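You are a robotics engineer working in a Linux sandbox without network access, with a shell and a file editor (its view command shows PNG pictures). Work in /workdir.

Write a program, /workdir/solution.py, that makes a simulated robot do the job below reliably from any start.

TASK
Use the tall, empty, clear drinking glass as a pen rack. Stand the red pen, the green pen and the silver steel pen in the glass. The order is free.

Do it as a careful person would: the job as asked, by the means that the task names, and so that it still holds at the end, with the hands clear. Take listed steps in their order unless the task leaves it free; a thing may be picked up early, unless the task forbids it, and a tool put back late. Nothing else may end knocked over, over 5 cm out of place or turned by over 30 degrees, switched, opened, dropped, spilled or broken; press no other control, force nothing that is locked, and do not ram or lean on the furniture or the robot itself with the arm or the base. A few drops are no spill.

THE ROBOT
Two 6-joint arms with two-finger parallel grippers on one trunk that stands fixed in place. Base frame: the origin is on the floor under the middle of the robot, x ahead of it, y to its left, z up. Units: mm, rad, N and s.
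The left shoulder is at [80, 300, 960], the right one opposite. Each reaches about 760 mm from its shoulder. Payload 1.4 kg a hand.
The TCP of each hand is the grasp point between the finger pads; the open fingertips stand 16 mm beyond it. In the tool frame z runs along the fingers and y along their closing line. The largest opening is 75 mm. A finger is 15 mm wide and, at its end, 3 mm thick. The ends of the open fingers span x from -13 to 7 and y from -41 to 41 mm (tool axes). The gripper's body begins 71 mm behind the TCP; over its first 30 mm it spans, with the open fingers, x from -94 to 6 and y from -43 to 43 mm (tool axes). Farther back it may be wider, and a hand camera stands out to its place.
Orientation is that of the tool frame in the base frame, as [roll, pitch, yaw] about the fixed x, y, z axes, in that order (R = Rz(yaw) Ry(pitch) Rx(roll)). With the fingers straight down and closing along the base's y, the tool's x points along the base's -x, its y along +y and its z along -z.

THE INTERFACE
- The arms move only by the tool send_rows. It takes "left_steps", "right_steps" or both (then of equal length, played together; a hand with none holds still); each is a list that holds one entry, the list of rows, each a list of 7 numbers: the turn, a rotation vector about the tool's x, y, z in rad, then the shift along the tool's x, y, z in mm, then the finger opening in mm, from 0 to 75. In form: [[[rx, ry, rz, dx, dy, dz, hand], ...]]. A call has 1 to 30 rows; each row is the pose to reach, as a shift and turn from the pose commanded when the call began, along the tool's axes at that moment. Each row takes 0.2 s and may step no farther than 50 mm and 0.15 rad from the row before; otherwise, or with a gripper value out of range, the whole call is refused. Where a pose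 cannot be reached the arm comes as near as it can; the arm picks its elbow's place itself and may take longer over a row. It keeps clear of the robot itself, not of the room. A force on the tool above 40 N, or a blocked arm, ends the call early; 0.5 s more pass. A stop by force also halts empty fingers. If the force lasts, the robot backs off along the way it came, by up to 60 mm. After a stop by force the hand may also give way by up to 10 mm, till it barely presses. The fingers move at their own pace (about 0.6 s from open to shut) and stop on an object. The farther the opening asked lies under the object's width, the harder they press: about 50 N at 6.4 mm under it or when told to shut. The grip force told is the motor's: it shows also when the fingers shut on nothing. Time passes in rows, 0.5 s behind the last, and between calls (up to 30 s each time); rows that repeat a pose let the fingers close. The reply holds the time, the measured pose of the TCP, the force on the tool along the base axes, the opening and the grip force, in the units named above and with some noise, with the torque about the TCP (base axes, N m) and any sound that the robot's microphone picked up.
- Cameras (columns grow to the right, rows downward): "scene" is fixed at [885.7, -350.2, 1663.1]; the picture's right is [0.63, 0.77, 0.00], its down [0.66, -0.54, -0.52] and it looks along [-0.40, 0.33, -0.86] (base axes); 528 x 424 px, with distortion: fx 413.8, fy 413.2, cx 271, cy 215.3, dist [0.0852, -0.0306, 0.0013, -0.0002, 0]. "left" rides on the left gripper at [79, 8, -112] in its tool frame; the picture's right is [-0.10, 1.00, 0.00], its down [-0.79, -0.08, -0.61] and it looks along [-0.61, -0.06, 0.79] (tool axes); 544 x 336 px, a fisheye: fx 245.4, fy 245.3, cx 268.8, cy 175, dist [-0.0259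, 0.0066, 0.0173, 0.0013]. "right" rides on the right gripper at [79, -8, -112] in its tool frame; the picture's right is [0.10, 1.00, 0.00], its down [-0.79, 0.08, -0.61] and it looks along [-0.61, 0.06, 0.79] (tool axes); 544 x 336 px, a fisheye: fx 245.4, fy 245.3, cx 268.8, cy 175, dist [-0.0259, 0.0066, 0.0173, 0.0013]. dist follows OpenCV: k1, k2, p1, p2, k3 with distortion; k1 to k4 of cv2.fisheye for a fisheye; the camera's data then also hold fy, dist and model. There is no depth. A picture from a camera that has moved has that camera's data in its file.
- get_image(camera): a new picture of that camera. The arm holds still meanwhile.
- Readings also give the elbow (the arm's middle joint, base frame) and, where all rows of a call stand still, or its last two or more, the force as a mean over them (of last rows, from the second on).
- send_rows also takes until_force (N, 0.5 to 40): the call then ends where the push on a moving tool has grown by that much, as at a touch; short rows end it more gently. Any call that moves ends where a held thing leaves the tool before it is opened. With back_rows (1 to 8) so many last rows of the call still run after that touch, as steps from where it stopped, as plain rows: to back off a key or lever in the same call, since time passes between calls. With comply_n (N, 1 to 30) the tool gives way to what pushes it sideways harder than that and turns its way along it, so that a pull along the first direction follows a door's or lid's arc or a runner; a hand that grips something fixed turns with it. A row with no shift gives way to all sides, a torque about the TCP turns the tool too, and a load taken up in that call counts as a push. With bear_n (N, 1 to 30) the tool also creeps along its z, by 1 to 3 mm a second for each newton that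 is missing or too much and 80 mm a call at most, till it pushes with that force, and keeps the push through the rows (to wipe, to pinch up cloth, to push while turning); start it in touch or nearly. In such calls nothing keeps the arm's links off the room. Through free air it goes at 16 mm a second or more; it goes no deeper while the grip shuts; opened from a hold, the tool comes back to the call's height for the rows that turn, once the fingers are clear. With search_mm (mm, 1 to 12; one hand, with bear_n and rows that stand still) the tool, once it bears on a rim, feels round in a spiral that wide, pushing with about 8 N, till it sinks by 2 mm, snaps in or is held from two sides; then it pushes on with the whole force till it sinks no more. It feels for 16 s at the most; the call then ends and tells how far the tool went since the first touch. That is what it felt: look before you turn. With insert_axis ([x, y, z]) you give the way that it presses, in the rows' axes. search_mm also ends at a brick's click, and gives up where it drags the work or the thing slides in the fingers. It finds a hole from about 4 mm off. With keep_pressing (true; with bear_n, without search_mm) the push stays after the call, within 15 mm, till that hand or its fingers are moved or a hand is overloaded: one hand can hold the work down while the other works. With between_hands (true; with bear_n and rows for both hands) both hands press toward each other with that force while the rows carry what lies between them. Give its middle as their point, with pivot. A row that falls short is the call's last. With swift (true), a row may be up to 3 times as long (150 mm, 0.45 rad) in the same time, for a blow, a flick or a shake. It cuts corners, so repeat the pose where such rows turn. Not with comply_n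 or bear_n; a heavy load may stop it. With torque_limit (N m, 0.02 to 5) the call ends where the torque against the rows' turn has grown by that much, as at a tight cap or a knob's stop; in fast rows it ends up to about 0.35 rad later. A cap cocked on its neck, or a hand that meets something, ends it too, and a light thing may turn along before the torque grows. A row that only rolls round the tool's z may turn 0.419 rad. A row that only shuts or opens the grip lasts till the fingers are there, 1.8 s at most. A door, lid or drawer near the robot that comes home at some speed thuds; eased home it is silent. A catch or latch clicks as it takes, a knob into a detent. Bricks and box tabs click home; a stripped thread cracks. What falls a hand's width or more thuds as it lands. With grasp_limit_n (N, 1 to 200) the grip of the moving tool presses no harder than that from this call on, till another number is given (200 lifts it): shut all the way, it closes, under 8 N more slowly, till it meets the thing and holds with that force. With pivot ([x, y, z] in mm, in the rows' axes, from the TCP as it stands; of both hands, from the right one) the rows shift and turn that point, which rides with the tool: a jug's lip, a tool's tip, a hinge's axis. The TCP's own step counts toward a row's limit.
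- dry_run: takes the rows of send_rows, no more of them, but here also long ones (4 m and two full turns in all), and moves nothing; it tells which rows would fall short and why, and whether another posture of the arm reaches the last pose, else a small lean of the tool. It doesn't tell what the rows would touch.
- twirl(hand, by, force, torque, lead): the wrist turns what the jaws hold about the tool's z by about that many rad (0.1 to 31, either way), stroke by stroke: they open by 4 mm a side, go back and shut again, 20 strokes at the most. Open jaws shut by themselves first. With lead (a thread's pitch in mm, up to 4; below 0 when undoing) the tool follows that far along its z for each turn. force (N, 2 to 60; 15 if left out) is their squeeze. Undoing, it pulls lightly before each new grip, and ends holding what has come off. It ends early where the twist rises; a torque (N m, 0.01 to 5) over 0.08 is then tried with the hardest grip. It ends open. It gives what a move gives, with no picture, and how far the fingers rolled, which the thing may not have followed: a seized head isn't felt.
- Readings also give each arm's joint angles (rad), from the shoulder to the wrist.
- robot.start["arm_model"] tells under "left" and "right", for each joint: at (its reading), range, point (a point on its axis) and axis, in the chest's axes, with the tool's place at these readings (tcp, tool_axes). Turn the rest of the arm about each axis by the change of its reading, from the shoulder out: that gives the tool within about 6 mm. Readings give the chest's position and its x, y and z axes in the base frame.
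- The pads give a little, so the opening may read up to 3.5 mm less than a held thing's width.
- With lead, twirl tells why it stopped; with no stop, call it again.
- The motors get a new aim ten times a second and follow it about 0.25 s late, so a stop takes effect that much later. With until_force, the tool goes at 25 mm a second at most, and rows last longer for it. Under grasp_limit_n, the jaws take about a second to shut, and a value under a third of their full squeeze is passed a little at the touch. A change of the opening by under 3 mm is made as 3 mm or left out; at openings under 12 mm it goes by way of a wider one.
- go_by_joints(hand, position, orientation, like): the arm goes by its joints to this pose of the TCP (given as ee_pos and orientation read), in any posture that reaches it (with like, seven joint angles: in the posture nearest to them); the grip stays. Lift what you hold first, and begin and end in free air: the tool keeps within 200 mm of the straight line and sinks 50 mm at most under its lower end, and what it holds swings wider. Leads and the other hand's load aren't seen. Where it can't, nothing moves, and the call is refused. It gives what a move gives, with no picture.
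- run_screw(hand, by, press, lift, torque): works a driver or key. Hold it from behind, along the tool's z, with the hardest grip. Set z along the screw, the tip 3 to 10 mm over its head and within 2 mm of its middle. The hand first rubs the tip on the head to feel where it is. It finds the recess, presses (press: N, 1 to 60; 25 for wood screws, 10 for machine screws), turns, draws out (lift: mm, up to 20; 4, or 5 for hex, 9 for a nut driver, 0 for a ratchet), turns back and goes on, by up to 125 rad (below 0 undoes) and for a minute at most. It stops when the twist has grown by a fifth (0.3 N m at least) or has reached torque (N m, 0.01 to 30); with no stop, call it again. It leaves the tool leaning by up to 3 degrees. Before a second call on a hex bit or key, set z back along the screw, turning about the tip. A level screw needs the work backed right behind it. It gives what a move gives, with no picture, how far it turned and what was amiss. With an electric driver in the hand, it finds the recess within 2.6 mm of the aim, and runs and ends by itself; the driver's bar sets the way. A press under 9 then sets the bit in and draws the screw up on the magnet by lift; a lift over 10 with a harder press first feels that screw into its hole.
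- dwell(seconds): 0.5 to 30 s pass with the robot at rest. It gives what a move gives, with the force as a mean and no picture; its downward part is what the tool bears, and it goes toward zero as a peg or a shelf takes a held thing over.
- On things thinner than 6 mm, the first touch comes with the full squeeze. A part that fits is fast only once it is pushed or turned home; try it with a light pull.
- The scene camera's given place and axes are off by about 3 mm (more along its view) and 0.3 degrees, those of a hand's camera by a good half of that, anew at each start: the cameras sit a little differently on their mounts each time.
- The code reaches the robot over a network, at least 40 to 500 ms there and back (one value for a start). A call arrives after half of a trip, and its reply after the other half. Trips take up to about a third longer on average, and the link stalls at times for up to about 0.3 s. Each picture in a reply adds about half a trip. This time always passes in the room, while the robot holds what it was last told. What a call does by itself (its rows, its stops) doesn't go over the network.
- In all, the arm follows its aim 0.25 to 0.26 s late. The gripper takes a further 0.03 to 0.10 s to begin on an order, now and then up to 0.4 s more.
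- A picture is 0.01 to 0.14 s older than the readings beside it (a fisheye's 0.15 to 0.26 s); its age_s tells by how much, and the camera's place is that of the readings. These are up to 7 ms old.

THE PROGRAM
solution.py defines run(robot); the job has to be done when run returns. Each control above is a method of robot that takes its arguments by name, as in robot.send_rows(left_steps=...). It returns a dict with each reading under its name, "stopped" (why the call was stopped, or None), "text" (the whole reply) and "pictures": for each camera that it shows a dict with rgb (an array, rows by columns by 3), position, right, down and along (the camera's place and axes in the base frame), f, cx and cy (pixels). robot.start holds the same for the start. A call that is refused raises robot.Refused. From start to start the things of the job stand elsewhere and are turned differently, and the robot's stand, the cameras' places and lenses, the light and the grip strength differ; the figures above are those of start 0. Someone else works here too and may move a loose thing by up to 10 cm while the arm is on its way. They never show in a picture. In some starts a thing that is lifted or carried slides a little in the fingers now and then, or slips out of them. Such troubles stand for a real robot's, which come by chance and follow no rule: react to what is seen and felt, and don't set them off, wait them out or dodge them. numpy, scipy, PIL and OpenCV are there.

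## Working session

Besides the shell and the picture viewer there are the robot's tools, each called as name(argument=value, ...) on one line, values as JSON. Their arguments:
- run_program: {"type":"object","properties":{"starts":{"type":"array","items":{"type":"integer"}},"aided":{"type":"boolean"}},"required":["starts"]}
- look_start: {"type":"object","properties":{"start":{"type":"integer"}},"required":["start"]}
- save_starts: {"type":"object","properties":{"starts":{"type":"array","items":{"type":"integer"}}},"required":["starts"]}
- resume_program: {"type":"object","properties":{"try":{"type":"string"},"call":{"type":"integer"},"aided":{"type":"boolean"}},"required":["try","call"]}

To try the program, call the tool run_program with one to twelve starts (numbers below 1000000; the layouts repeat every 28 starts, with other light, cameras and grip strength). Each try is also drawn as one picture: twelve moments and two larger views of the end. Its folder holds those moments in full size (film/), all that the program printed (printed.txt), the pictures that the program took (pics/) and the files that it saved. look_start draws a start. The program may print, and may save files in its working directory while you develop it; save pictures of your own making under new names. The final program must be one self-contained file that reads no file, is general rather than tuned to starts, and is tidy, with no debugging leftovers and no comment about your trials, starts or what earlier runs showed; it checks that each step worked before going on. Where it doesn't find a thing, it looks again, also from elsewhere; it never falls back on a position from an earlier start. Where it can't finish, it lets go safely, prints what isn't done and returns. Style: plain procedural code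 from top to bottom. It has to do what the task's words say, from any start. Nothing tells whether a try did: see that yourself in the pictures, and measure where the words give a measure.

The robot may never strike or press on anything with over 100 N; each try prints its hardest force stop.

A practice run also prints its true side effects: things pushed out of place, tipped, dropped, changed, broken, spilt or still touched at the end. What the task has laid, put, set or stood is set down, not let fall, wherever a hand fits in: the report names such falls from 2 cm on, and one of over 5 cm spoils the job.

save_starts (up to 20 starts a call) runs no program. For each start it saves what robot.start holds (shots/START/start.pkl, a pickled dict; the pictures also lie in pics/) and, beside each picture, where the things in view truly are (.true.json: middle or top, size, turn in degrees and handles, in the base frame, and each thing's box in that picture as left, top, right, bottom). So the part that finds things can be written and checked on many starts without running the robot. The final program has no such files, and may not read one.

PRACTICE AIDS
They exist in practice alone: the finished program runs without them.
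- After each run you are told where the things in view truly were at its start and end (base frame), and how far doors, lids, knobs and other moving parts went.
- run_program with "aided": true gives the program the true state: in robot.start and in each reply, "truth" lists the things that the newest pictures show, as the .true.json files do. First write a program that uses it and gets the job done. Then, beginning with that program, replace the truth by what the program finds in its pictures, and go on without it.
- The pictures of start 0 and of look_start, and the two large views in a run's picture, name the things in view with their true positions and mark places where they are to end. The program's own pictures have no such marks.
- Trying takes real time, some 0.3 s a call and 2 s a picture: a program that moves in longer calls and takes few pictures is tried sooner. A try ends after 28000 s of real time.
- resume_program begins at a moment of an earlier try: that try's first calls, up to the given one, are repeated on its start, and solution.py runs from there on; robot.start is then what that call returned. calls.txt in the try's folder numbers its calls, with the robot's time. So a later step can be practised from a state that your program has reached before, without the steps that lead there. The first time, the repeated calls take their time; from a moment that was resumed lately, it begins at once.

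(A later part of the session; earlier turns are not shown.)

View /workdir/runs/023_start1011/film.png

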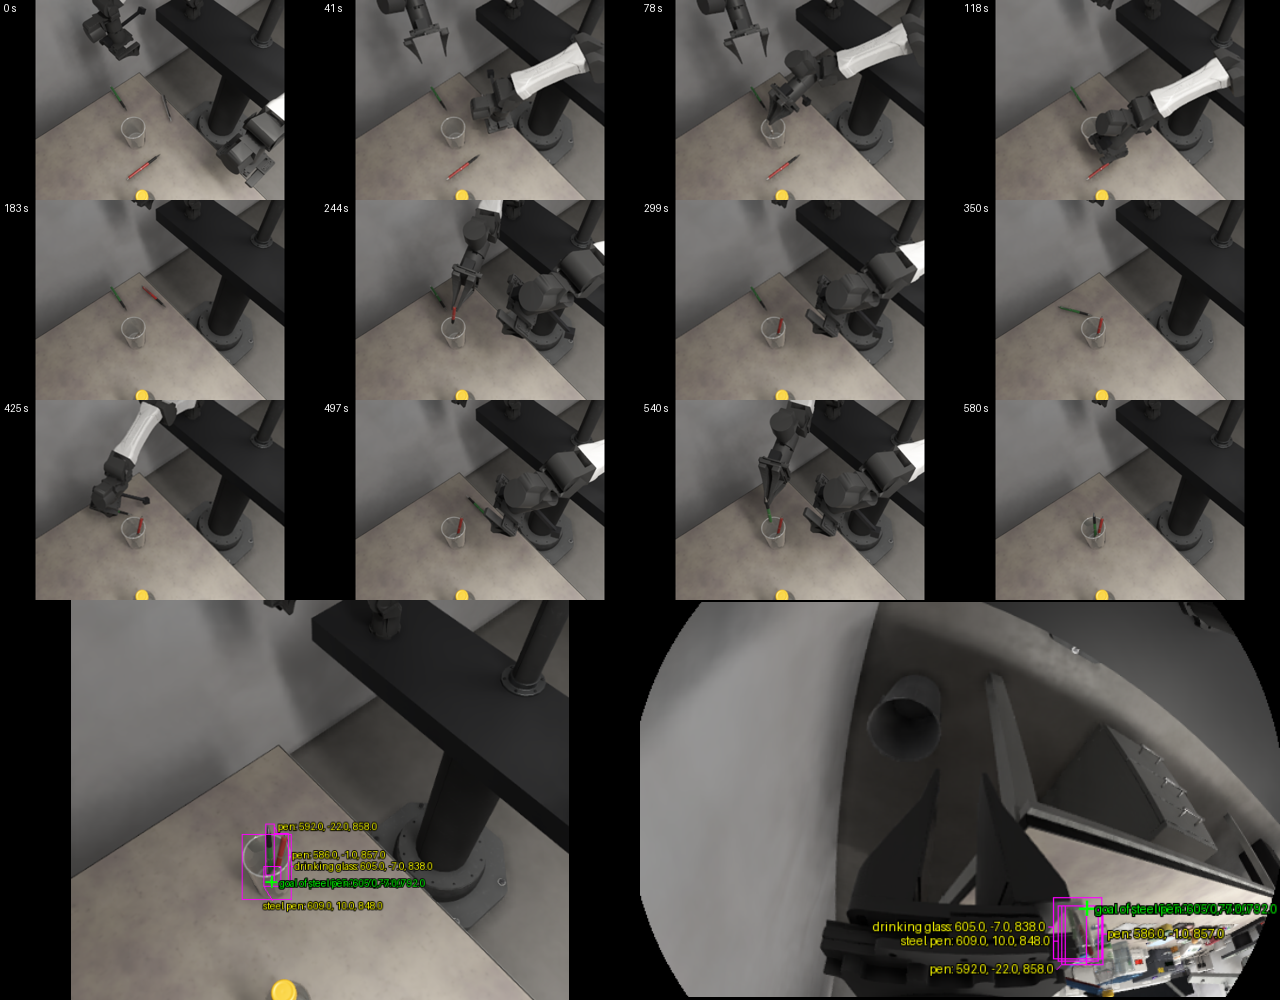

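View /workdir/runs/023_start1005/film.png

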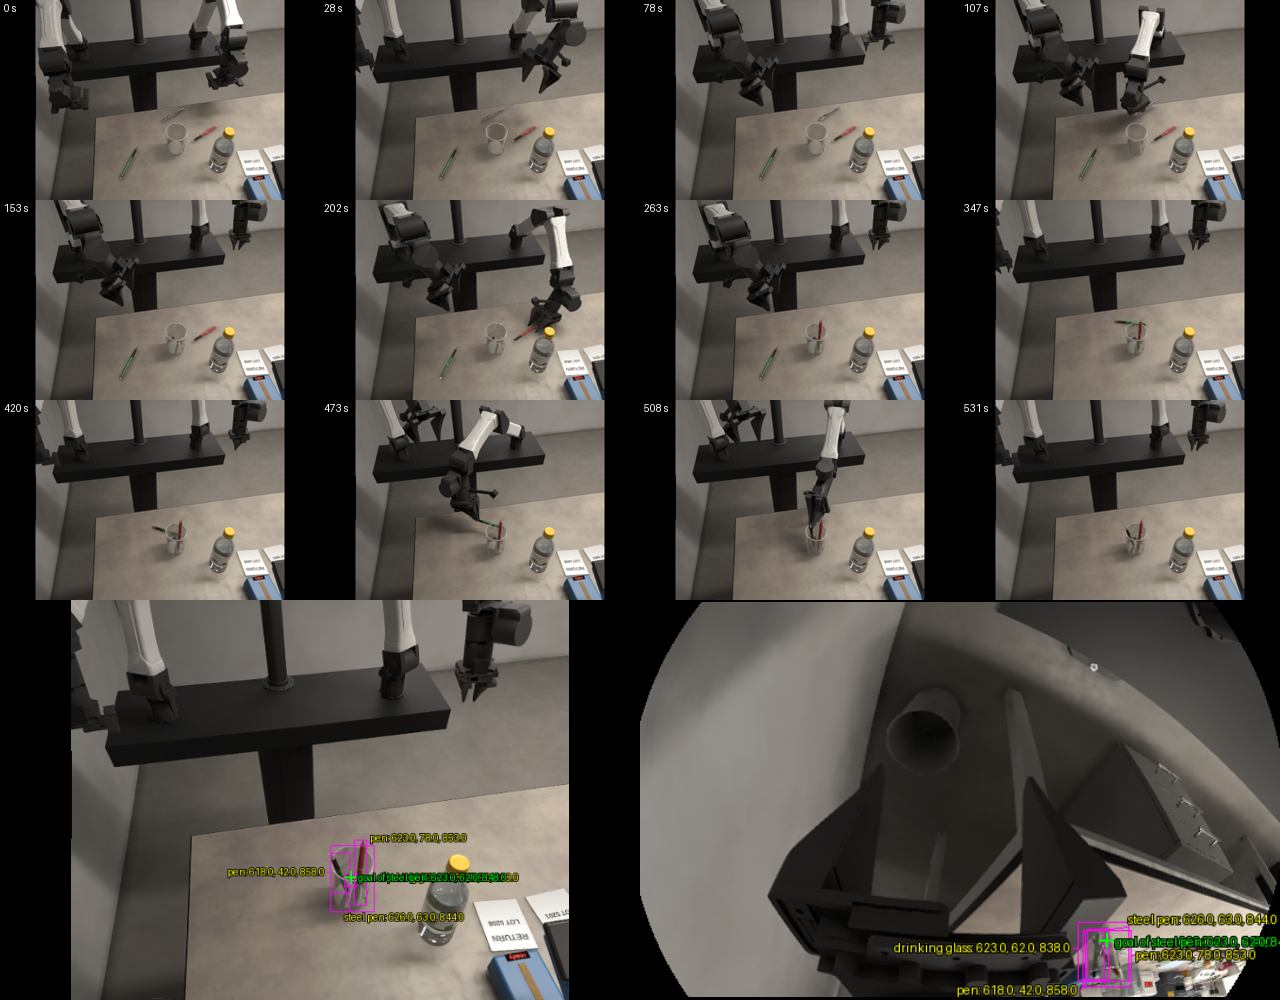

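```bash
cd /workdir && ls runs/023_start1011 runs/023_start1011/film; grep -n -i "left the\|leaves\|slip\|thud\|stopped\|sound" runs/023_start10*/calls.txt | head -20; head -5 runs/023_start1011/calls.txt
```

```text
runs/023_start1011:
calls.txt
film
film.png
pics
printed.txt
solution.py

runs/023_start1011/film:
00_0s.png
01_41s.png
02_78s.png
03_118s.png
04_183s.png
05_244s.png
06_299s.png
07_350s.png
08_425s.png
09_497s.png
10_540s.png
11_580s.png
1 1.7 s dwell
2 5.1 s send_rows
3 6.4 s dwell
4 9.9 s send_rows
5 11.2 s dwell
```

run_program(starts=[1012,1013,1014,1015,1016,1017,1018,1019,1020,1021,1022,1023], aided=false)

```text
start 1012: the program ran to its end; ended at 487 s after 355 calls; force stops 0; side effects: none; picture: runs/024_start1012/film.png
truly, at the start (base frame, mm): pen middle [581.0, 303.0, 785.0], turned 141.0 degrees; drinking glass middle [773.0, 58.0, 838.0], turned -38.0 degrees; pen middle [660.0, -191.0, 785.0], turned 143.0 degrees; steel pen middle [536.0, -14.0, 785.0], turned 144.0 degrees
truly, at the end (base frame, mm): pen middle [794.0, 65.0, 855.0], turned 97.0 degrees; drinking glass middle [776.0, 56.0, 838.0], turned -40.0 degrees; pen middle [774.0, 55.0, 853.0], turned 16.0 degrees; steel pen middle [768.0, 61.0, 845.0], turned -161.0 degrees
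truly, parts that move: sealer arm turns from 0 (shut) to 24 (open) degrees: -0 at the start, -0 to -0 on the way, -0 at the end; top bench pedestal drawer slides from 0 (shut) to 455 (open) mm: 0 at the start, 0 to 0 on the way, 0 at the end
Once more: the green pen is held up in the glass
The steel pen stands in the glass.
The red pen stands in the glass.
The green pen stands in the glass.

start 1013: the program ran to its end; ended at 354 s after 239 calls; force stops 0; side effects: none; picture: runs/024_start1013/film.png
truly, at the start (base frame, mm): pen middle [469.0, 255.0, 785.0], turned 54.0 degrees; drinking glass middle [699.0, -48.0, 838.0], turned 155.0 degrees; pen middle [672.0, -205.0, 785.0], turned -14.0 degrees; steel pen middle [476.0, -116.0, 785.0], turned 110.0 degrees; water bottle middle [720.0, 200.0, 886.0], turned -90.0 degrees; foil pouch middle [730.0, 330.0, 782.0], turned -95.0 degrees; lid middle [720.0, 200.0, 990.0], turned -90.0 degrees; foil pouch middle [730.0, 440.0, 782.0], turned -86.0 degrees; sponge middle [725.0, 565.0, 796.0]
truly, at the end (base frame, mm): pen middle [681.0, -48.0, 857.0], turned -1.0 degrees; drinking glass middle [699.0, -49.0, 838.0], turned 154.0 degrees; pen middle [685.0, -66.0, 859.0], turned 46.0 degrees; steel pen middle [706.0, -29.0, 850.0], turned 66.0 degrees
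truly, parts that move: sealer arm turns from 0 (shut) to 24 (open) degrees: -0 at the start, -0 to -0 on the way, -0 at the end
The steel pen stands in the glass.
The red pen stands in the glass.
The green pen stands in the glass.

start 1014: the program ran to its end; ended at 485 s after 307 calls; force stops 0; side effects: none; picture: runs/024_start1014/film.png
truly, at the start (base frame, mm): pen middle [538.0, -19.0, 785.0], turned 117.0 degrees; drinking glass middle [672.0, -82.0, 838.0], turned -166.0 degrees; pen middle [566.0, -199.0, 785.0], turned -178.0 degrees; steel pen middle [389.0, -63.0, 785.0], turned 114.0 degrees; foil pouch middle [680.0, 280.0, 782.0], turned -95.0 degrees; water bottle middle [670.0, 150.0, 886.0], turned -90.0 degrees; foil pouch middle [680.0, 390.0, 782.0], turned -86.0 degrees; lid middle [670.0, 150.0, 990.0], turned -90.0 degrees; sponge middle [675.0, 515.0, 796.0]; beaker middle [820.0, 430.0, 841.0], turned -90.0 degrees; top bench pedestal drawer middle [573.0, 450.0, 503.0], slid to 0.0 (shut 0.0, open 455.0)
truly, at the end (base frame, mm): pen middle [662.0, -99.0, 857.0], turned 45.0 degrees; drinking glass middle [672.0, -83.0, 838.0], turned -166.0 degrees; pen middle [654.0, -81.0, 858.0], turned -176.0 degrees; steel pen middle [681.0, -98.0, 850.0], turned -91.0 degrees
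truly, parts that move: top bench pedestal drawer slides from 0 (shut) to 455 (open) mm: 0 at the start, 0 to 0 on the way, 0 at the end; sealer arm turns from 0 (shut) to 24 (open) degrees: -0 at the start, -0 to -0 on the way, -0 at the end
Once more: the steel pen is held up in the glass
The steel pen stands in the glass.
The red pen stands in the glass.
The green pen stands in the glass.

start 1015: the program ran to its end; ended at 373 s after 247 calls; force stops 0; side effects: none; picture: runs/024_start1015/film.png
truly, at the start (base frame, mm): pen middle [535.0, 284.0, 785.0], turned -63.0 degrees; drinking glass middle [691.0, -23.0, 838.0], turned 116.0 degrees; pen middle [627.0, -160.0, 785.0], turned -81.0 degrees; steel pen middle [448.0, 138.0, 785.0], turned 37.0 degrees; water bottle middle [720.0, 200.0, 886.0], turned -90.0 degrees; foil pouch middle [730.0, 330.0, 782.0], turned -95.0 degrees; lid middle [720.0, 200.0, 990.0], turned -90.0 degrees; foil pouch middle [730.0, 440.0, 782.0], turned -86.0 degrees; sponge middle [725.0, 565.0, 796.0]
truly, at the end (base frame, mm): pen middle [683.0, -8.0, 857.0], turned -43.0 degrees; drinking glass middle [691.0, -23.0, 838.0], turned 117.0 degrees; pen middle [671.0, -19.0, 858.0], turned 160.0 degrees; steel pen middle [711.0, -32.0, 851.0], turned -33.0 degrees
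truly, parts that move: sealer arm turns from 0 (shut) to 24 (open) degrees: -0 at the start, -0 to -0 on the way, -0 at the end; top bench pedestal drawer slides from 0 (shut) to 455 (open) mm: 0 at the start, 0 to 0 on the way, 0 at the end
The steel pen stands in the glass.
The red pen stands in the glass.
The green pen stands in the glass.

start 1016: the program ran to its end; ended at 609 s after 436 calls; force stops 0; side effects: none; picture: runs/024_start1016/film.png
truly, at the start (base frame, mm): pen middle [602.0, 234.0, 785.0], turned 167.0 degrees; drinking glass middle [754.0, -45.0, 838.0], turned -111.0 degrees; pen middle [701.0, -202.0, 785.0], turned 137.0 degrees; steel pen middle [548.0, -119.0, 785.0], turned 62.0 degrees; water bottle middle [770.0, 200.0, 886.0], turned -90.0 degrees; foil pouch middle [780.0, 330.0, 782.0], turned -95.0 degrees; lid middle [770.0, 200.0, 990.0], turned -90.0 degrees; foil pouch middle [780.0, 440.0, 782.0], turned -86.0 degrees
truly, at the end (base frame, mm): pen middle [745.0, -62.0, 858.0], turned 65.0 degrees; drinking glass middle [754.0, -45.0, 838.0], turned -113.0 degrees; pen middle [753.0, -47.0, 855.0], turned 161.0 degrees; steel pen middle [747.0, -39.0, 844.0], turned 27.0 degrees
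truly, parts that move: sealer arm turns from 0 (shut) to 24 (open) degrees: -0 at the start, -0 to -0 on the way, -0 at the end
Starting afresh: the steel pen is not under the hand
Starting afresh: the pen has slipped out of the right hand
Starting afresh: the pen has slipped out of the right hand
The steel pen stands in the glass.
The red pen stands in the glass.
The green pen stands in the glass.

start 1017: the program ran to its end; ended at 476 s after 324 calls; force stops 0; side effects: none; picture: runs/024_start1017/film.png
truly, at the start (base frame, mm): pen middle [545.0, 156.0, 785.0], turned -149.0 degrees; drinking glass middle [634.0, -33.0, 838.0], turned -16.0 degrees; pen middle [586.0, -185.0, 785.0], turned -149.0 degrees; steel pen middle [504.0, -86.0, 785.0], turned 36.0 degrees; foil pouch middle [730.0, 280.0, 782.0], turned -95.0 degrees; water bottle middle [720.0, 150.0, 886.0], turned -90.0 degrees; foil pouch middle [730.0, 390.0, 782.0], turned -86.0 degrees; lid middle [720.0, 150.0, 990.0], turned -90.0 degrees; sponge middle [725.0, 515.0, 796.0]
truly, at the end (base frame, mm): pen middle [615.0, -24.0, 857.0], turned -14.0 degrees; drinking glass middle [634.0, -34.0, 838.0], turned -16.0 degrees; pen middle [620.0, -52.0, 858.0], turned -106.0 degrees; steel pen middle [652.0, -37.0, 850.0], turned -17.0 degrees
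truly, parts that move: sealer arm turns from 0 (shut) to 24 (open) degrees: -0 at the start, -0 to -0 on the way, -0 at the end; top bench pedestal drawer slides from 0 (shut) to 455 (open) mm: 0 at the start, 0 to 0 on the way, 0 at the end
The steel pen stands in the glass.
The red pen stands in the glass.
The green pen stands in the glass.

start 1018: the program ran to its end; ended at 355 s after 256 calls; force stops 0; side effects: none; picture: runs/024_start1018/film.png
truly, at the start (base frame, mm): pen middle [582.0, 175.0, 785.0], turned 75.0 degrees; drinking glass middle [667.0, 16.0, 838.0], turned 95.0 degrees; pen middle [529.0, -82.0, 785.0], turned 172.0 degrees; steel pen middle [449.0, 53.0, 785.0], turned -69.0 degrees; water bottle middle [720.0, 200.0, 886.0], turned -90.0 degrees; foil pouch middle [730.0, 330.0, 782.0], turned -95.0 degrees; lid middle [720.0, 200.0, 990.0], turned -90.0 degrees; foil pouch middle [730.0, 440.0, 782.0], turned -86.0 degrees; sponge middle [725.0, 565.0, 796.0]
truly, at the end (base frame, mm): pen middle [670.0, 1.0, 856.0], turned 84.0 degrees; drinking glass middle [667.0, 16.0, 838.0], turned 94.0 degrees; pen middle [647.0, 19.0, 858.0], turned 175.0 degrees; steel pen middle [662.0, 26.0, 846.0], turned 166.0 degrees
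truly, parts that move: sealer arm turns from 0 (shut) to 24 (open) degrees: -0 at the start, -0 to -0 on the way, -0 at the end
The steel pen stands in the glass.
The red pen stands in the glass.
The green pen stands in the glass.

start 1019: the program ran to its end; ended at 272 s after 193 calls; force stops 0; side effects: none; picture: runs/024_start1019/film.png
truly, at the start (base frame, mm): pen middle [568.0, 242.0, 785.0], turned 52.0 degrees; drinking glass middle [654.0, 79.0, 838.0], turned -53.0 degrees; pen middle [562.0, -151.0, 785.0], turned -104.0 degrees; steel pen middle [448.0, -24.0, 785.0], turned 152.0 degrees; water bottle middle [720.0, 200.0, 886.0], turned -90.0 degrees; foil pouch middle [730.0, 330.0, 782.0], turned -95.0 degrees; lid middle [720.0, 200.0, 990.0], turned -90.0 degrees; foil pouch middle [730.0, 440.0, 782.0], turned -86.0 degrees; sponge middle [725.0, 565.0, 796.0]
truly, at the end (base frame, mm): pen middle [643.0, 61.0, 859.0], turned 49.0 degrees; drinking glass middle [653.0, 79.0, 838.0], turned -52.0 degrees; pen middle [631.0, 76.0, 859.0], turned -174.0 degrees; steel pen middle [665.0, 98.0, 851.0], turned 49.0 degrees
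truly, parts that move: sealer arm turns from 0 (shut) to 24 (open) degrees: -0 at the start, -0 to -0 on the way, -0 at the end; top bench pedestal drawer slides from 0 (shut) to 455 (open) mm: 0 at the start, 0 to 0 on the way, 0 at the end
The steel pen stands in the glass.
The red pen stands in the glass.
The green pen stands in the glass.

start 1020: the program ran to its end; ended at 485 s after 349 calls; force stops 0; side effects: none; picture: runs/024_start1020/film.png
truly, at the start (base frame, mm): pen middle [537.0, 325.0, 785.0], turned 43.0 degrees; drinking glass middle [628.0, 88.0, 838.0], turned -144.0 degrees; pen middle [654.0, -93.0, 785.0], turned -88.0 degrees; steel pen middle [470.0, -51.0, 785.0], turned -120.0 degrees; sponge middle [725.0, 615.0, 796.0]; foil pouch middle [730.0, 490.0, 782.0], turned -86.0 degrees
truly, at the end (base frame, mm): pen middle [622.0, 90.0, 852.0], turned -48.0 degrees; drinking glass middle [628.0, 87.0, 838.0], turned -146.0 degrees; pen middle [610.0, 75.0, 858.0], turned -162.0 degrees; steel pen middle [633.0, 79.0, 845.0], turned 49.0 degrees
truly, parts that move: sealer arm turns from 0 (shut) to 24 (open) degrees: -0 at the start, -0 to -0 on the way, -0 at the end; top bench pedestal drawer slides from 0 (shut) to 455 (open) mm: 0 at the start, 0 to 0 on the way, 0 at the end
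Starting afresh: the steel pen is not under the hand
The steel pen stands in the glass.
The red pen stands in the glass.
The green pen stands in the glass.

start 1021: the program ran to its end; ended at 377 s after 276 calls; force stops 0; side effects: none; picture: runs/024_start1021/film.png
truly, at the start (base frame, mm): pen middle [514.0, 93.0, 785.0], turned 85.0 degrees; drinking glass middle [592.0, 106.0, 838.0], turned -91.0 degrees; pen middle [608.0, -134.0, 785.0], turned 16.0 degrees; steel pen middle [425.0, 107.0, 785.0], turned 102.0 degrees; water bottle middle [720.0, 200.0, 886.0], turned -90.0 degrees; foil pouch middle [730.0, 330.0, 782.0], turned -95.0 degrees; lid middle [720.0, 200.0, 990.0], turned -90.0 degrees; foil pouch middle [730.0, 440.0, 782.0], turned -86.0 degrees; sponge middle [725.0, 565.0, 796.0]
truly, at the end (base frame, mm): pen middle [587.0, 92.0, 854.0], turned -73.0 degrees; drinking glass middle [592.0, 106.0, 838.0], turned -88.0 degrees; pen middle [582.0, 110.0, 854.0], turned 178.0 degrees; steel pen middle [599.0, 117.0, 845.0], turned -39.0 degrees
truly, parts that move: sealer arm turns from 0 (shut) to 24 (open) degrees: -0 at the start, -0 to -0 on the way, -0 at the end
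Starting afresh: the green pen lies too far from where it was seen
Once more: the green pen is held up in the glass
The steel pen stands in the glass.
The red pen stands in the glass.
The green pen stands in the glass.

start 1022: the program ran to its end; ended at 382 s after 215 calls; force stops 0; side effects: none; picture: runs/024_start1022/film.png
truly, at the start (base frame, mm): pen middle [495.0, 234.0, 785.0], turned 54.0 degrees; drinking glass middle [582.0, 51.0, 838.0], turned 76.0 degrees; pen middle [545.0, -136.0, 785.0], turned -86.0 degrees; steel pen middle [439.0, -86.0, 785.0], turned 121.0 degrees; water bottle middle [670.0, 250.0, 886.0], turned -90.0 degrees; lid middle [670.0, 250.0, 990.0], turned -90.0 degrees; foil pouch middle [680.0, 380.0, 782.0], turned -95.0 degrees; foil pouch middle [680.0, 490.0, 782.0], turned -86.0 degrees; sponge middle [675.0, 615.0, 796.0]
truly, at the end (base frame, mm): pen middle [565.0, 52.0, 853.0], turned -77.0 degrees; drinking glass middle [578.0, 48.0, 838.0], turned 72.0 degrees; pen middle [574.0, 58.0, 858.0], turned 117.0 degrees; steel pen middle [575.0, 69.0, 850.0], turned 118.0 degrees
truly, parts that move: sealer arm turns from 0 (shut) to 24 (open) degrees: -0 at the start, -0 to -0 on the way, -0 at the end
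Once more: the green pen is held up in the glass
The steel pen stands in the glass.
The red pen stands in the glass.
The green pen stands in the glass.

start 1023: the program ran to its end; ended at 500 s after 333 calls; force stops 0; side effects: none; picture: runs/024_start1023/film.png
truly, at the start (base frame, mm): pen middle [522.0, 167.0, 785.0], turned 115.0 degrees; drinking glass middle [649.0, -13.0, 838.0], turned 121.0 degrees; pen middle [464.0, -100.0, 785.0], turned -86.0 degrees; steel pen middle [409.0, 152.0, 785.0], turned -175.0 degrees; water bottle middle [670.0, 250.0, 886.0], turned -90.0 degrees; lid middle [670.0, 250.0, 990.0], turned -90.0 degrees; foil pouch middle [680.0, 380.0, 782.0], turned -95.0 degrees; foil pouch middle [680.0, 490.0, 782.0], turned -86.0 degrees; sponge middle [675.0, 615.0, 796.0]
truly, at the end (base frame, mm): pen middle [646.0, 8.0, 858.0], turned -77.0 degrees; drinking glass middle [649.0, -14.0, 838.0], turned 123.0 degrees; pen middle [628.0, -17.0, 857.0], turned -164.0 degrees; steel pen middle [651.0, -17.0, 845.0], turned -143.0 degrees
truly, parts that move: sealer arm turns from 0 (shut) to 24 (open) degrees: -0 at the start, -0 to -0 on the way, -0 at the end
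Starting afresh: the pen has slipped out of the right hand
Once more: the pen has slipped out of the right hand
Starting afresh: the pen has slipped out of the right hand
The steel pen stands in the glass.
The red pen stands in the glass.
The green pen stands in the glass.
```

run_program(starts=[1024,1025,1026,1027,1028,1029,1030,1031,1032,1033,1034,1035], aided=false)

```text
start 1024: the program ran to its end; ended at 371 s after 237 calls; force stops 0; side effects: none; picture: runs/025_start1024/film.png
truly, at the start (base frame, mm): pen middle [494.0, 355.0, 785.0], turned 12.0 degrees; drinking glass middle [603.0, -60.0, 838.0], turned -129.0 degrees; pen middle [505.0, -56.0, 785.0], turned 98.0 degrees; steel pen middle [434.0, 44.0, 785.0], turned -105.0 degrees; water bottle middle [720.0, 250.0, 886.0], turned -90.0 degrees; lid middle [720.0, 250.0, 990.0], turned -90.0 degrees; foil pouch middle [730.0, 380.0, 782.0], turned -95.0 degrees; foil pouch middle [730.0, 490.0, 782.0], turned -86.0 degrees
truly, at the end (base frame, mm): pen middle [600.0, -39.0, 857.0], turned -55.0 degrees; drinking glass middle [603.0, -58.0, 838.0], turned -127.0 degrees; pen middle [585.0, -60.0, 857.0], turned 5.0 degrees; steel pen middle [623.0, -58.0, 850.0], turned -162.0 degrees
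truly, parts that move: top bench pedestal drawer slides from 0 (shut) to 455 (open) mm: 0 at the start, 0 to 0 on the way, 0 at the end
The steel pen stands in the glass.
The red pen stands in the glass.
The green pen stands in the glass.

start 1025: the program ran to its end; ended at 497 s after 330 calls; force stops 0; side effects: none; picture: runs/025_start1025/film.png
truly, at the start (base frame, mm): pen middle [481.0, 213.0, 785.0], turned 148.0 degrees; drinking glass middle [679.0, -91.0, 838.0], turned 55.0 degrees; pen middle [541.0, -125.0, 785.0], turned -177.0 degrees; steel pen middle [518.0, 9.0, 785.0], turned -159.0 degrees; water bottle middle [720.0, 200.0, 886.0], turned -90.0 degrees; foil pouch middle [730.0, 330.0, 782.0], turned -95.0 degrees; lid middle [720.0, 200.0, 990.0], turned -90.0 degrees; foil pouch middle [730.0, 440.0, 782.0], turned -86.0 degrees; sponge middle [725.0, 565.0, 796.0]
truly, at the end (base frame, mm): pen middle [664.0, -102.0, 858.0], turned 27.0 degrees; drinking glass middle [678.0, -91.0, 838.0], turned 55.0 degrees; pen middle [659.0, -86.0, 858.0], turned 179.0 degrees; steel pen middle [667.0, -75.0, 849.0], turned 174.0 degrees
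truly, parts that move: top bench pedestal drawer slides from 0 (shut) to 455 (open) mm: 0 at the start, 0 to 0 on the way, 0 at the end
The steel pen stands in the glass.
The red pen stands in the glass.
The green pen stands in the glass.

start 1026: the program ran to its end; ended at 411 s after 295 calls; force stops 0; side effects: none; picture: runs/025_start1026/film.png
truly, at the start (base frame, mm): pen middle [602.0, 144.0, 785.0], turned 32.0 degrees; drinking glass middle [711.0, -10.0, 838.0], turned 40.0 degrees; pen middle [627.0, -105.0, 785.0], turned -9.0 degrees; steel pen middle [452.0, -73.0, 785.0], turned 125.0 degrees; water bottle middle [720.0, 200.0, 886.0], turned -90.0 degrees; foil pouch middle [730.0, 330.0, 782.0], turned -95.0 degrees; lid middle [720.0, 200.0, 990.0], turned -90.0 degrees; foil pouch middle [730.0, 440.0, 782.0], turned -86.0 degrees; sponge middle [725.0, 565.0, 796.0]
truly, at the end (base frame, mm): pen middle [703.0, 5.0, 856.0], turned -21.0 degrees; drinking glass middle [711.0, -11.0, 838.0], turned 39.0 degrees; pen middle [727.0, -1.0, 857.0], turned 51.0 degrees; steel pen middle [700.0, -15.0, 846.0], turned 147.0 degrees
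truly, parts that move: sealer arm turns from 0 (shut) to 24 (open) degrees: -0 at the start, -0 to -0 on the way, -0 at the end
The steel pen stands in the glass.
The red pen stands in the glass.
The green pen stands in the glass.

start 1027: the program ran to its end; ended at 468 s after 283 calls; force stops 0; side effects: none; picture: runs/025_start1027/film.png
truly, at the start (base frame, mm): pen middle [577.0, 246.0, 785.0], turned 109.0 degrees; drinking glass middle [728.0, 104.0, 838.0], turned -161.0 degrees; pen middle [659.0, -161.0, 785.0], turned 177.0 degrees; steel pen middle [575.0, 10.0, 785.0], turned -152.0 degrees; water bottle middle [770.0, 250.0, 886.0], turned -90.0 degrees; lid middle [770.0, 250.0, 990.0], turned -90.0 degrees; foil pouch middle [780.0, 380.0, 782.0], turned -95.0 degrees; foil pouch middle [780.0, 490.0, 782.0], turned -86.0 degrees
truly, at the end (base frame, mm): pen middle [750.0, 108.0, 859.0], turned 25.0 degrees; drinking glass middle [727.0, 103.0, 838.0], turned -162.0 degrees; pen middle [741.0, 84.0, 859.0], turned 118.0 degrees; steel pen middle [729.0, 109.0, 845.0], turned 78.0 degrees
truly, parts that move: sealer arm turns from 0 (shut) to 24 (open) degrees: -0 at the start, -0 to -0 on the way, -0 at the end; top bench pedestal drawer slides from 0 (shut) to 455 (open) mm: 0 at the start, 0 to 0 on the way, 0 at the end
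The steel pen stands in the glass.
The red pen stands in the glass.
The green pen stands in the glass.

start 1028: the program ran to its end; ended at 623 s after 379 calls; force stops 0; side effects: none; picture: runs/025_start1028/film.png
truly, at the start (base frame, mm): pen middle [566.0, 14.0, 785.0], turned 15.0 degrees; drinking glass middle [710.0, 32.0, 838.0], turned -61.0 degrees; pen middle [695.0, -224.0, 785.0], turned -145.0 degrees; steel pen middle [589.0, -80.0, 785.0], turned 177.0 degrees; foil pouch middle [780.0, 280.0, 782.0], turned -95.0 degrees; water bottle middle [770.0, 150.0, 886.0], turned -90.0 degrees; foil pouch middle [780.0, 390.0, 782.0], turned -86.0 degrees; lid middle [770.0, 150.0, 990.0], turned -90.0 degrees; sponge middle [775.0, 515.0, 796.0]
truly, at the end (base frame, mm): pen middle [701.0, 34.0, 851.0], turned 20.0 degrees; drinking glass middle [709.0, 31.0, 838.0], turned -59.0 degrees; pen middle [704.0, 9.0, 859.0], turned -137.0 degrees; steel pen middle [713.0, 30.0, 844.0], turned -150.0 degrees
truly, parts that move: sealer arm turns from 0 (shut) to 24 (open) degrees: -0 at the start, -0 to -0 on the way, -0 at the end
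Starting afresh: the pen has slipped out of the right hand
Starting afresh: the left hand was stopped: stopped in row 1 (right hand): the held thing left the tool; the commanded pose is now the measured one
The steel pen stands in the glass.
The red pen stands in the glass.
The green pen stands in the glass.

start 1029: the program ran to its end; ended at 499 s after 331 calls; force stops 0; side effects: none; picture: runs/025_start1029/film.png
truly, at the start (base frame, mm): pen middle [569.0, 335.0, 785.0], turned 175.0 degrees; drinking glass middle [775.0, 114.0, 838.0], turned 12.0 degrees; pen middle [587.0, -73.0, 785.0], turned 20.0 degrees; steel pen middle [560.0, 172.0, 785.0], turned -29.0 degrees; water bottle middle [770.0, 250.0, 886.0], turned -90.0 degrees; lid middle [770.0, 250.0, 990.0], turned -90.0 degrees; foil pouch middle [780.0, 380.0, 782.0], turned -95.0 degrees; foil pouch middle [780.0, 490.0, 782.0], turned -86.0 degrees
truly, at the end (base frame, mm): pen middle [765.0, 105.0, 854.0], turned -118.0 degrees; drinking glass middle [774.0, 116.0, 838.0], turned 12.0 degrees; pen middle [773.0, 126.0, 853.0], turned 142.0 degrees; steel pen middle [766.0, 120.0, 844.0], turned 45.0 degrees
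truly, parts that move: sealer arm turns from 0 (shut) to 24 (open) degrees: -0 at the start, -0 to -0 on the way, -0 at the end; top bench pedestal drawer slides from 0 (shut) to 455 (open) mm: 0 at the start, 0 to 0 on the way, 0 at the end
The steel pen stands in the glass.
The red pen stands in the glass.
The green pen stands in the glass.

start 1030: the program ran to its end; ended at 302 s after 228 calls; force stops 0; side effects: none; picture: runs/025_start1030/film.png
truly, at the start (base frame, mm): pen middle [386.0, 121.0, 785.0], turned 113.0 degrees; drinking glass middle [672.0, -37.0, 838.0], turned -137.0 degrees; pen middle [475.0, -231.0, 785.0], turned -10.0 degrees; steel pen middle [407.0, -135.0, 785.0], turned -59.0 degrees; foil pouch middle [680.0, 280.0, 782.0], turned -95.0 degrees; water bottle middle [670.0, 150.0, 886.0], turned -90.0 degrees; foil pouch middle [680.0, 390.0, 782.0], turned -86.0 degrees; lid middle [670.0, 150.0, 990.0], turned -90.0 degrees; sponge middle [675.0, 515.0, 796.0]; beaker middle [820.0, 430.0, 841.0], turned -90.0 degrees
truly, at the end (base frame, mm): pen middle [670.0, -58.0, 857.0], turned 27.0 degrees; drinking glass middle [674.0, -37.0, 838.0], turned -138.0 degrees; pen middle [672.0, -17.0, 858.0], turned 79.0 degrees; steel pen middle [671.0, -46.0, 845.0], turned -152.0 degrees
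truly, parts that move: sealer arm turns from 0 (shut) to 24 (open) degrees: -0 at the start, -0 to -0 on the way, -0 at the end
Once more: the red pen is held up in the glass
The steel pen stands in the glass.
The red pen stands in the glass.
The green pen stands in the glass.

start 1031: the program ran to its end; ended at 398 s after 260 calls; force stops 0; side effects: none; picture: runs/025_start1031/film.png
truly, at the start (base frame, mm): pen middle [484.0, 289.0, 785.0], turned 153.0 degrees; drinking glass middle [706.0, -42.0, 838.0], turned -72.0 degrees; pen middle [508.0, -115.0, 785.0], turned 156.0 degrees; steel pen middle [450.0, -7.0, 785.0], turned 73.0 degrees; water bottle middle [670.0, 200.0, 886.0], turned -90.0 degrees; foil pouch middle [680.0, 330.0, 782.0], turned -95.0 degrees; lid middle [670.0, 200.0, 990.0], turned -90.0 degrees; foil pouch middle [680.0, 440.0, 782.0], turned -86.0 degrees; sponge middle [675.0, 565.0, 796.0]
truly, at the end (base frame, mm): pen middle [700.0, -44.0, 852.0], turned 0.0 degrees; drinking glass middle [706.0, -42.0, 838.0], turned -72.0 degrees; pen middle [717.0, -50.0, 853.0], turned 83.0 degrees; steel pen middle [714.0, -25.0, 849.0], turned 36.0 degrees
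truly, parts that move: sealer arm turns from 0 (shut) to 24 (open) degrees: -0 at the start, -0 to -0 on the way, -0 at the end
Starting afresh: the red pen is not seen between the fingers
The steel pen stands in the glass.
The red pen stands in the glass.
The green pen stands in the glass.

start 1032: the program ran to its end; ended at 352 s after 239 calls; force stops 0; side effects: none; picture: runs/025_start1032/film.png
truly, at the start (base frame, mm): pen middle [497.0, 275.0, 785.0], turned -8.0 degrees; drinking glass middle [561.0, 143.0, 838.0], turned 176.0 degrees; pen middle [525.0, -145.0, 785.0], turned 139.0 degrees; steel pen middle [376.0, 162.0, 785.0], turned 105.0 degrees; water bottle middle [670.0, 250.0, 886.0], turned -90.0 degrees; lid middle [670.0, 250.0, 990.0], turned -90.0 degrees; foil pouch middle [680.0, 380.0, 782.0], turned -95.0 degrees; foil pouch middle [680.0, 490.0, 782.0], turned -86.0 degrees; sponge middle [675.0, 615.0, 796.0]
truly, at the end (base frame, mm): pen middle [570.0, 167.0, 859.0], turned -115.0 degrees; drinking glass middle [561.0, 143.0, 838.0], turned 175.0 degrees; pen middle [548.0, 129.0, 857.0], turned -147.0 degrees; steel pen middle [581.0, 141.0, 850.0], turned 172.0 degrees
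truly, parts that move: sealer arm turns from 0 (shut) to 24 (open) degrees: -0 at the start, -0 to -0 on the way, -0 at the end
The steel pen stands in the glass.
The red pen stands in the glass.
The green pen stands in the glass.

start 1033: the program ran to its end; ended at 374 s after 255 calls; force stops 0; side effects: none; picture: runs/025_start1033/film.png
truly, at the start (base frame, mm): pen middle [579.0, 195.0, 785.0], turned -65.0 degrees; drinking glass middle [624.0, 63.0, 838.0], turned -99.0 degrees; pen middle [651.0, -118.0, 785.0], turned 148.0 degrees; steel pen middle [454.0, 91.0, 785.0], turned 116.0 degrees; water bottle middle [720.0, 200.0, 886.0], turned -90.0 degrees; foil pouch middle [730.0, 330.0, 782.0], turned -95.0 degrees; lid middle [720.0, 200.0, 990.0], turned -90.0 degrees; foil pouch middle [730.0, 440.0, 782.0], turned -86.0 degrees; sponge middle [725.0, 565.0, 796.0]
truly, at the end (base frame, mm): pen middle [601.0, 55.0, 859.0], turned 13.0 degrees; drinking glass middle [623.0, 62.0, 838.0], turned -101.0 degrees; pen middle [620.0, 82.0, 857.0], turned -35.0 degrees; steel pen middle [616.0, 59.0, 844.0], turned -56.0 degrees
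truly, parts that move: sealer arm turns from 0 (shut) to 24 (open) degrees: -0 at the start, -0 to -0 on the way, -0 at the end
Starting afresh: the steel pen lies too far from where it was seen
The steel pen stands in the glass.
The red pen stands in the glass.
The green pen stands in the glass.

start 1034: the program ran to its end; ended at 449 s after 268 calls; force stops 0; side effects: none; picture: runs/025_start1034/film.png
truly, at the start (base frame, mm): pen middle [494.0, 148.0, 785.0], turned -119.0 degrees; drinking glass middle [715.0, -20.0, 838.0], turned 50.0 degrees; pen middle [550.0, -210.0, 785.0], turned 55.0 degrees; steel pen middle [458.0, -22.0, 785.0], turned 26.0 degrees; foil pouch middle [730.0, 280.0, 782.0], turned -95.0 degrees; water bottle middle [720.0, 150.0, 886.0], turned -90.0 degrees; foil pouch middle [730.0, 390.0, 782.0], turned -86.0 degrees; lid middle [720.0, 150.0, 990.0], turned -90.0 degrees; sponge middle [725.0, 515.0, 796.0]
truly, at the end (base frame, mm): pen middle [712.0, -35.0, 853.0], turned -159.0 degrees; drinking glass middle [713.0, -21.0, 838.0], turned 48.0 degrees; pen middle [735.0, -20.0, 858.0], turned 161.0 degrees; steel pen middle [707.0, -22.0, 844.0], turned -64.0 degrees
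truly, parts that move: sealer arm turns from 0 (shut) to 24 (open) degrees: -0 at the start, -0 to -0 on the way, -0 at the end
Once more: the steel pen is held up in the glass
The steel pen stands in the glass.
The red pen stands in the glass.
The green pen stands in the glass.

start 1035: the program ran to its end; ended at 578 s after 373 calls; force stops 0; side effects: none; picture: runs/025_start1035/film.png
truly, at the start (base frame, mm): pen middle [613.0, 194.0, 785.0], turned 140.0 degrees; drinking glass middle [702.0, 37.0, 838.0], turned -140.0 degrees; pen middle [609.0, -266.0, 785.0], turned 17.0 degrees; steel pen middle [474.0, 40.0, 785.0], turned 66.0 degrees; foil pouch middle [730.0, 280.0, 782.0], turned -95.0 degrees; water bottle middle [720.0, 150.0, 886.0], turned -90.0 degrees; foil pouch middle [730.0, 390.0, 782.0], turned -86.0 degrees; lid middle [720.0, 150.0, 990.0], turned -90.0 degrees; sponge middle [725.0, 515.0, 796.0]
truly, at the end (base frame, mm): pen middle [693.0, 58.0, 859.0], turned 139.0 degrees; drinking glass middle [702.0, 37.0, 838.0], turned -140.0 degrees; pen middle [709.0, 13.0, 859.0], turned -53.0 degrees; steel pen middle [719.0, 26.0, 851.0], turned -28.0 degrees
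truly, parts that move: sealer arm turns from 0 (shut) to 24 (open) degrees: -0 at the start, -0 to -0 on the way, -0 at the end
Starting afresh: the pen has slipped out of the left hand
Starting afresh: the pen has slipped out of the left hand
The steel pen stands in the glass.
The red pen stands in the glass.
The green pen stands in the glass.
```

```bash
cd /workdir && for d in runs/02[345]_start10*; do cmp -s solution.py $d/solution.py || echo "differs $d"; done; ls -d runs/02[345]_start10* | wc -l
echo "--- slips"; grep -c "Starting afresh: the pen has slipped" runs/02[345]_start10*/printed.txt | grep -v ':0'
echo "--- all retries"; cat runs/02[345]_start10*/printed.txt | grep -v "stands in the glass" | sed -E 's/(steel|red|green|left|right)/X/g' | sort | uniq -c
echo "--- tries with any retry"; grep -l "Starting afresh\|Once more" runs/02[345]_start10*/printed.txt | wc -l
echo "--- not done"; grep -l "Not done" runs/02[345]_start10*/printed.txt | wc -l
echo "--- hygiene"; grep -nE "open\(|truth|pickle|DEV|imwrite|imread|np\.(load|save)|import " solution.py; python -m py_compile solution.py && echo compiles; python -m pyflakes solution.py 2>&1 | head
```

```text
36
--- slips
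runs/023_start1005/printed.txt:1
runs/023_start1011/printed.txt:1
runs/024_start1016/printed.txt:2
runs/024_start1023/printed.txt:2
runs/025_start1028/printed.txt:1
runs/025_start1035/printed.txt:2
--- all retries
      8 Once more: the X pen is held up in the glass
      2 Once more: the pen has slipped out of the X hand
      1 Starting afresh: the X hand was stopped: stopped in row 1 (X hand): the held thing X the tool; the commanded pose is now the measuX one
      1 Starting afresh: the X pen is not seen between the fingers
      5 Starting afresh: the X pen is not under the hand
      6 Starting afresh: the X pen lies too far from where it was seen
      1 Starting afresh: the fingers do not get astride the X pen
      9 Starting afresh: the pen has slipped out of the X hand
--- tries with any retry
22
--- not done
0
--- hygiene
7:import cv2
8:import numpy as np
9:from scipy.spatial.transform import Rotation
compiles
python3.13: No module named pyflakes
```

View /workdir/runs/025_start1028/film.png

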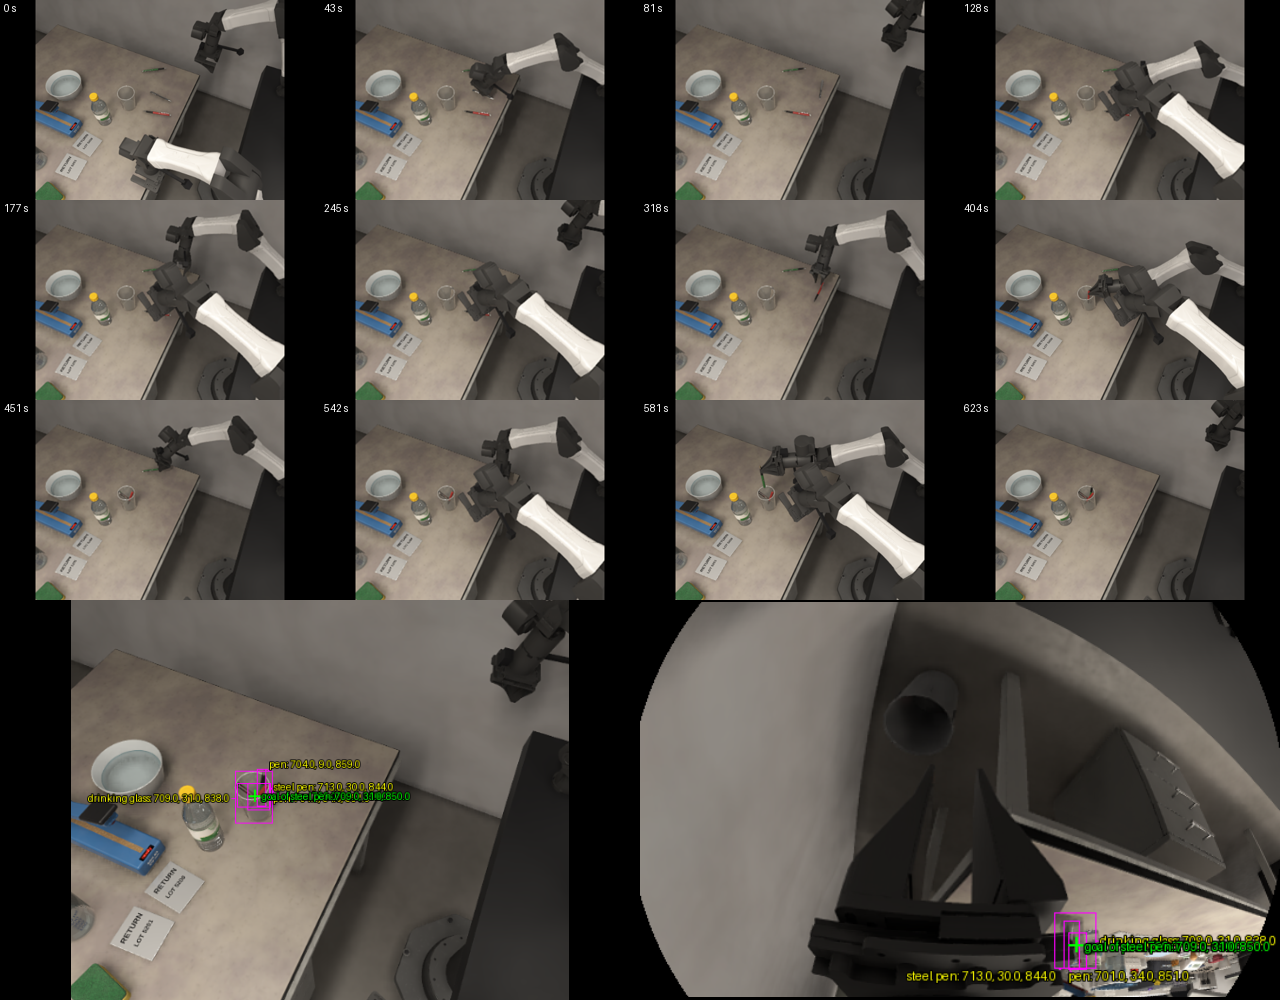

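View /workdir/runs/025_start1035/film.png

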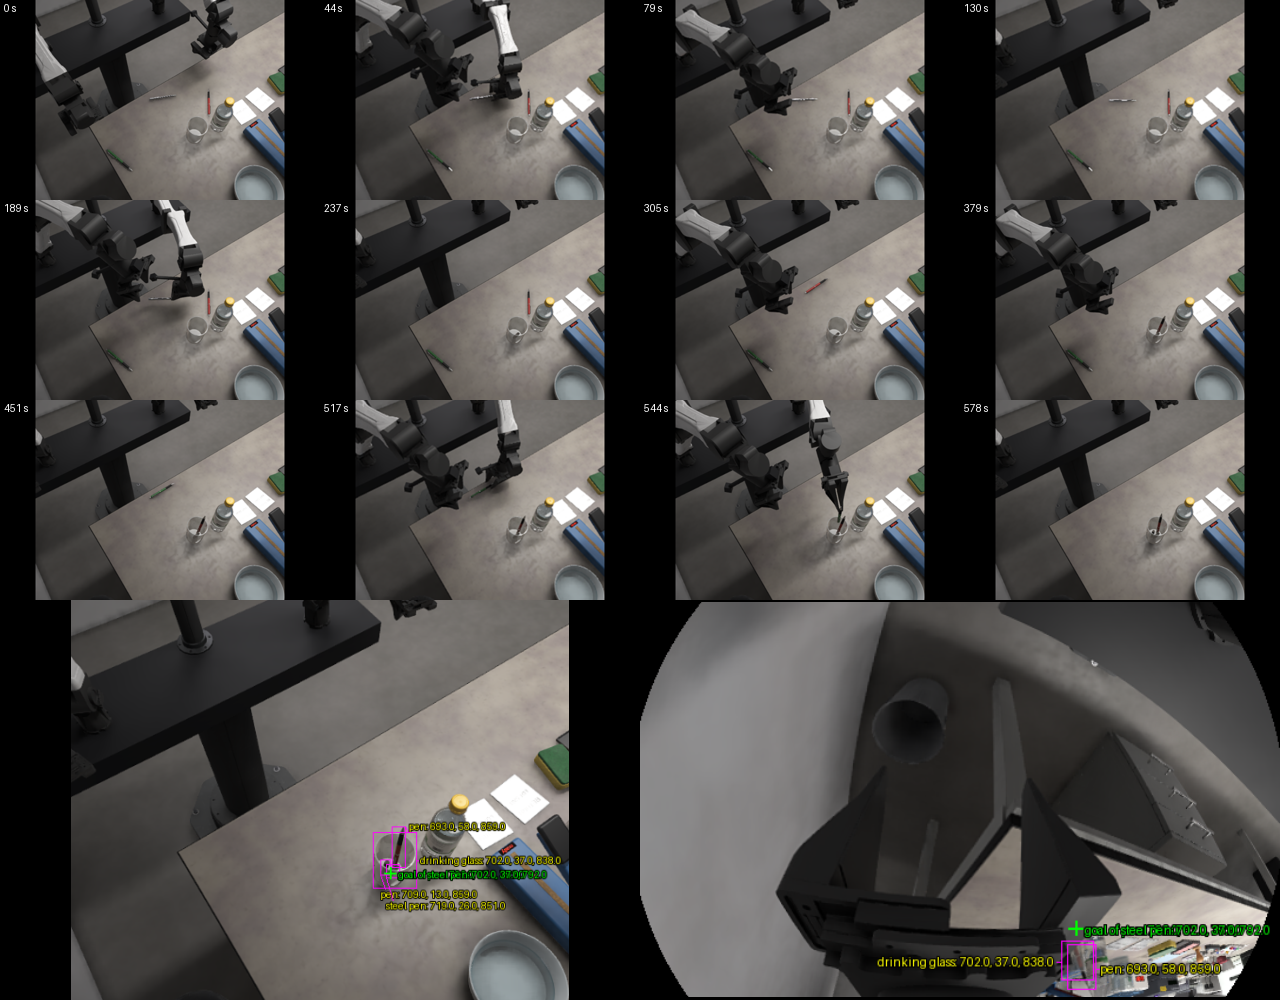

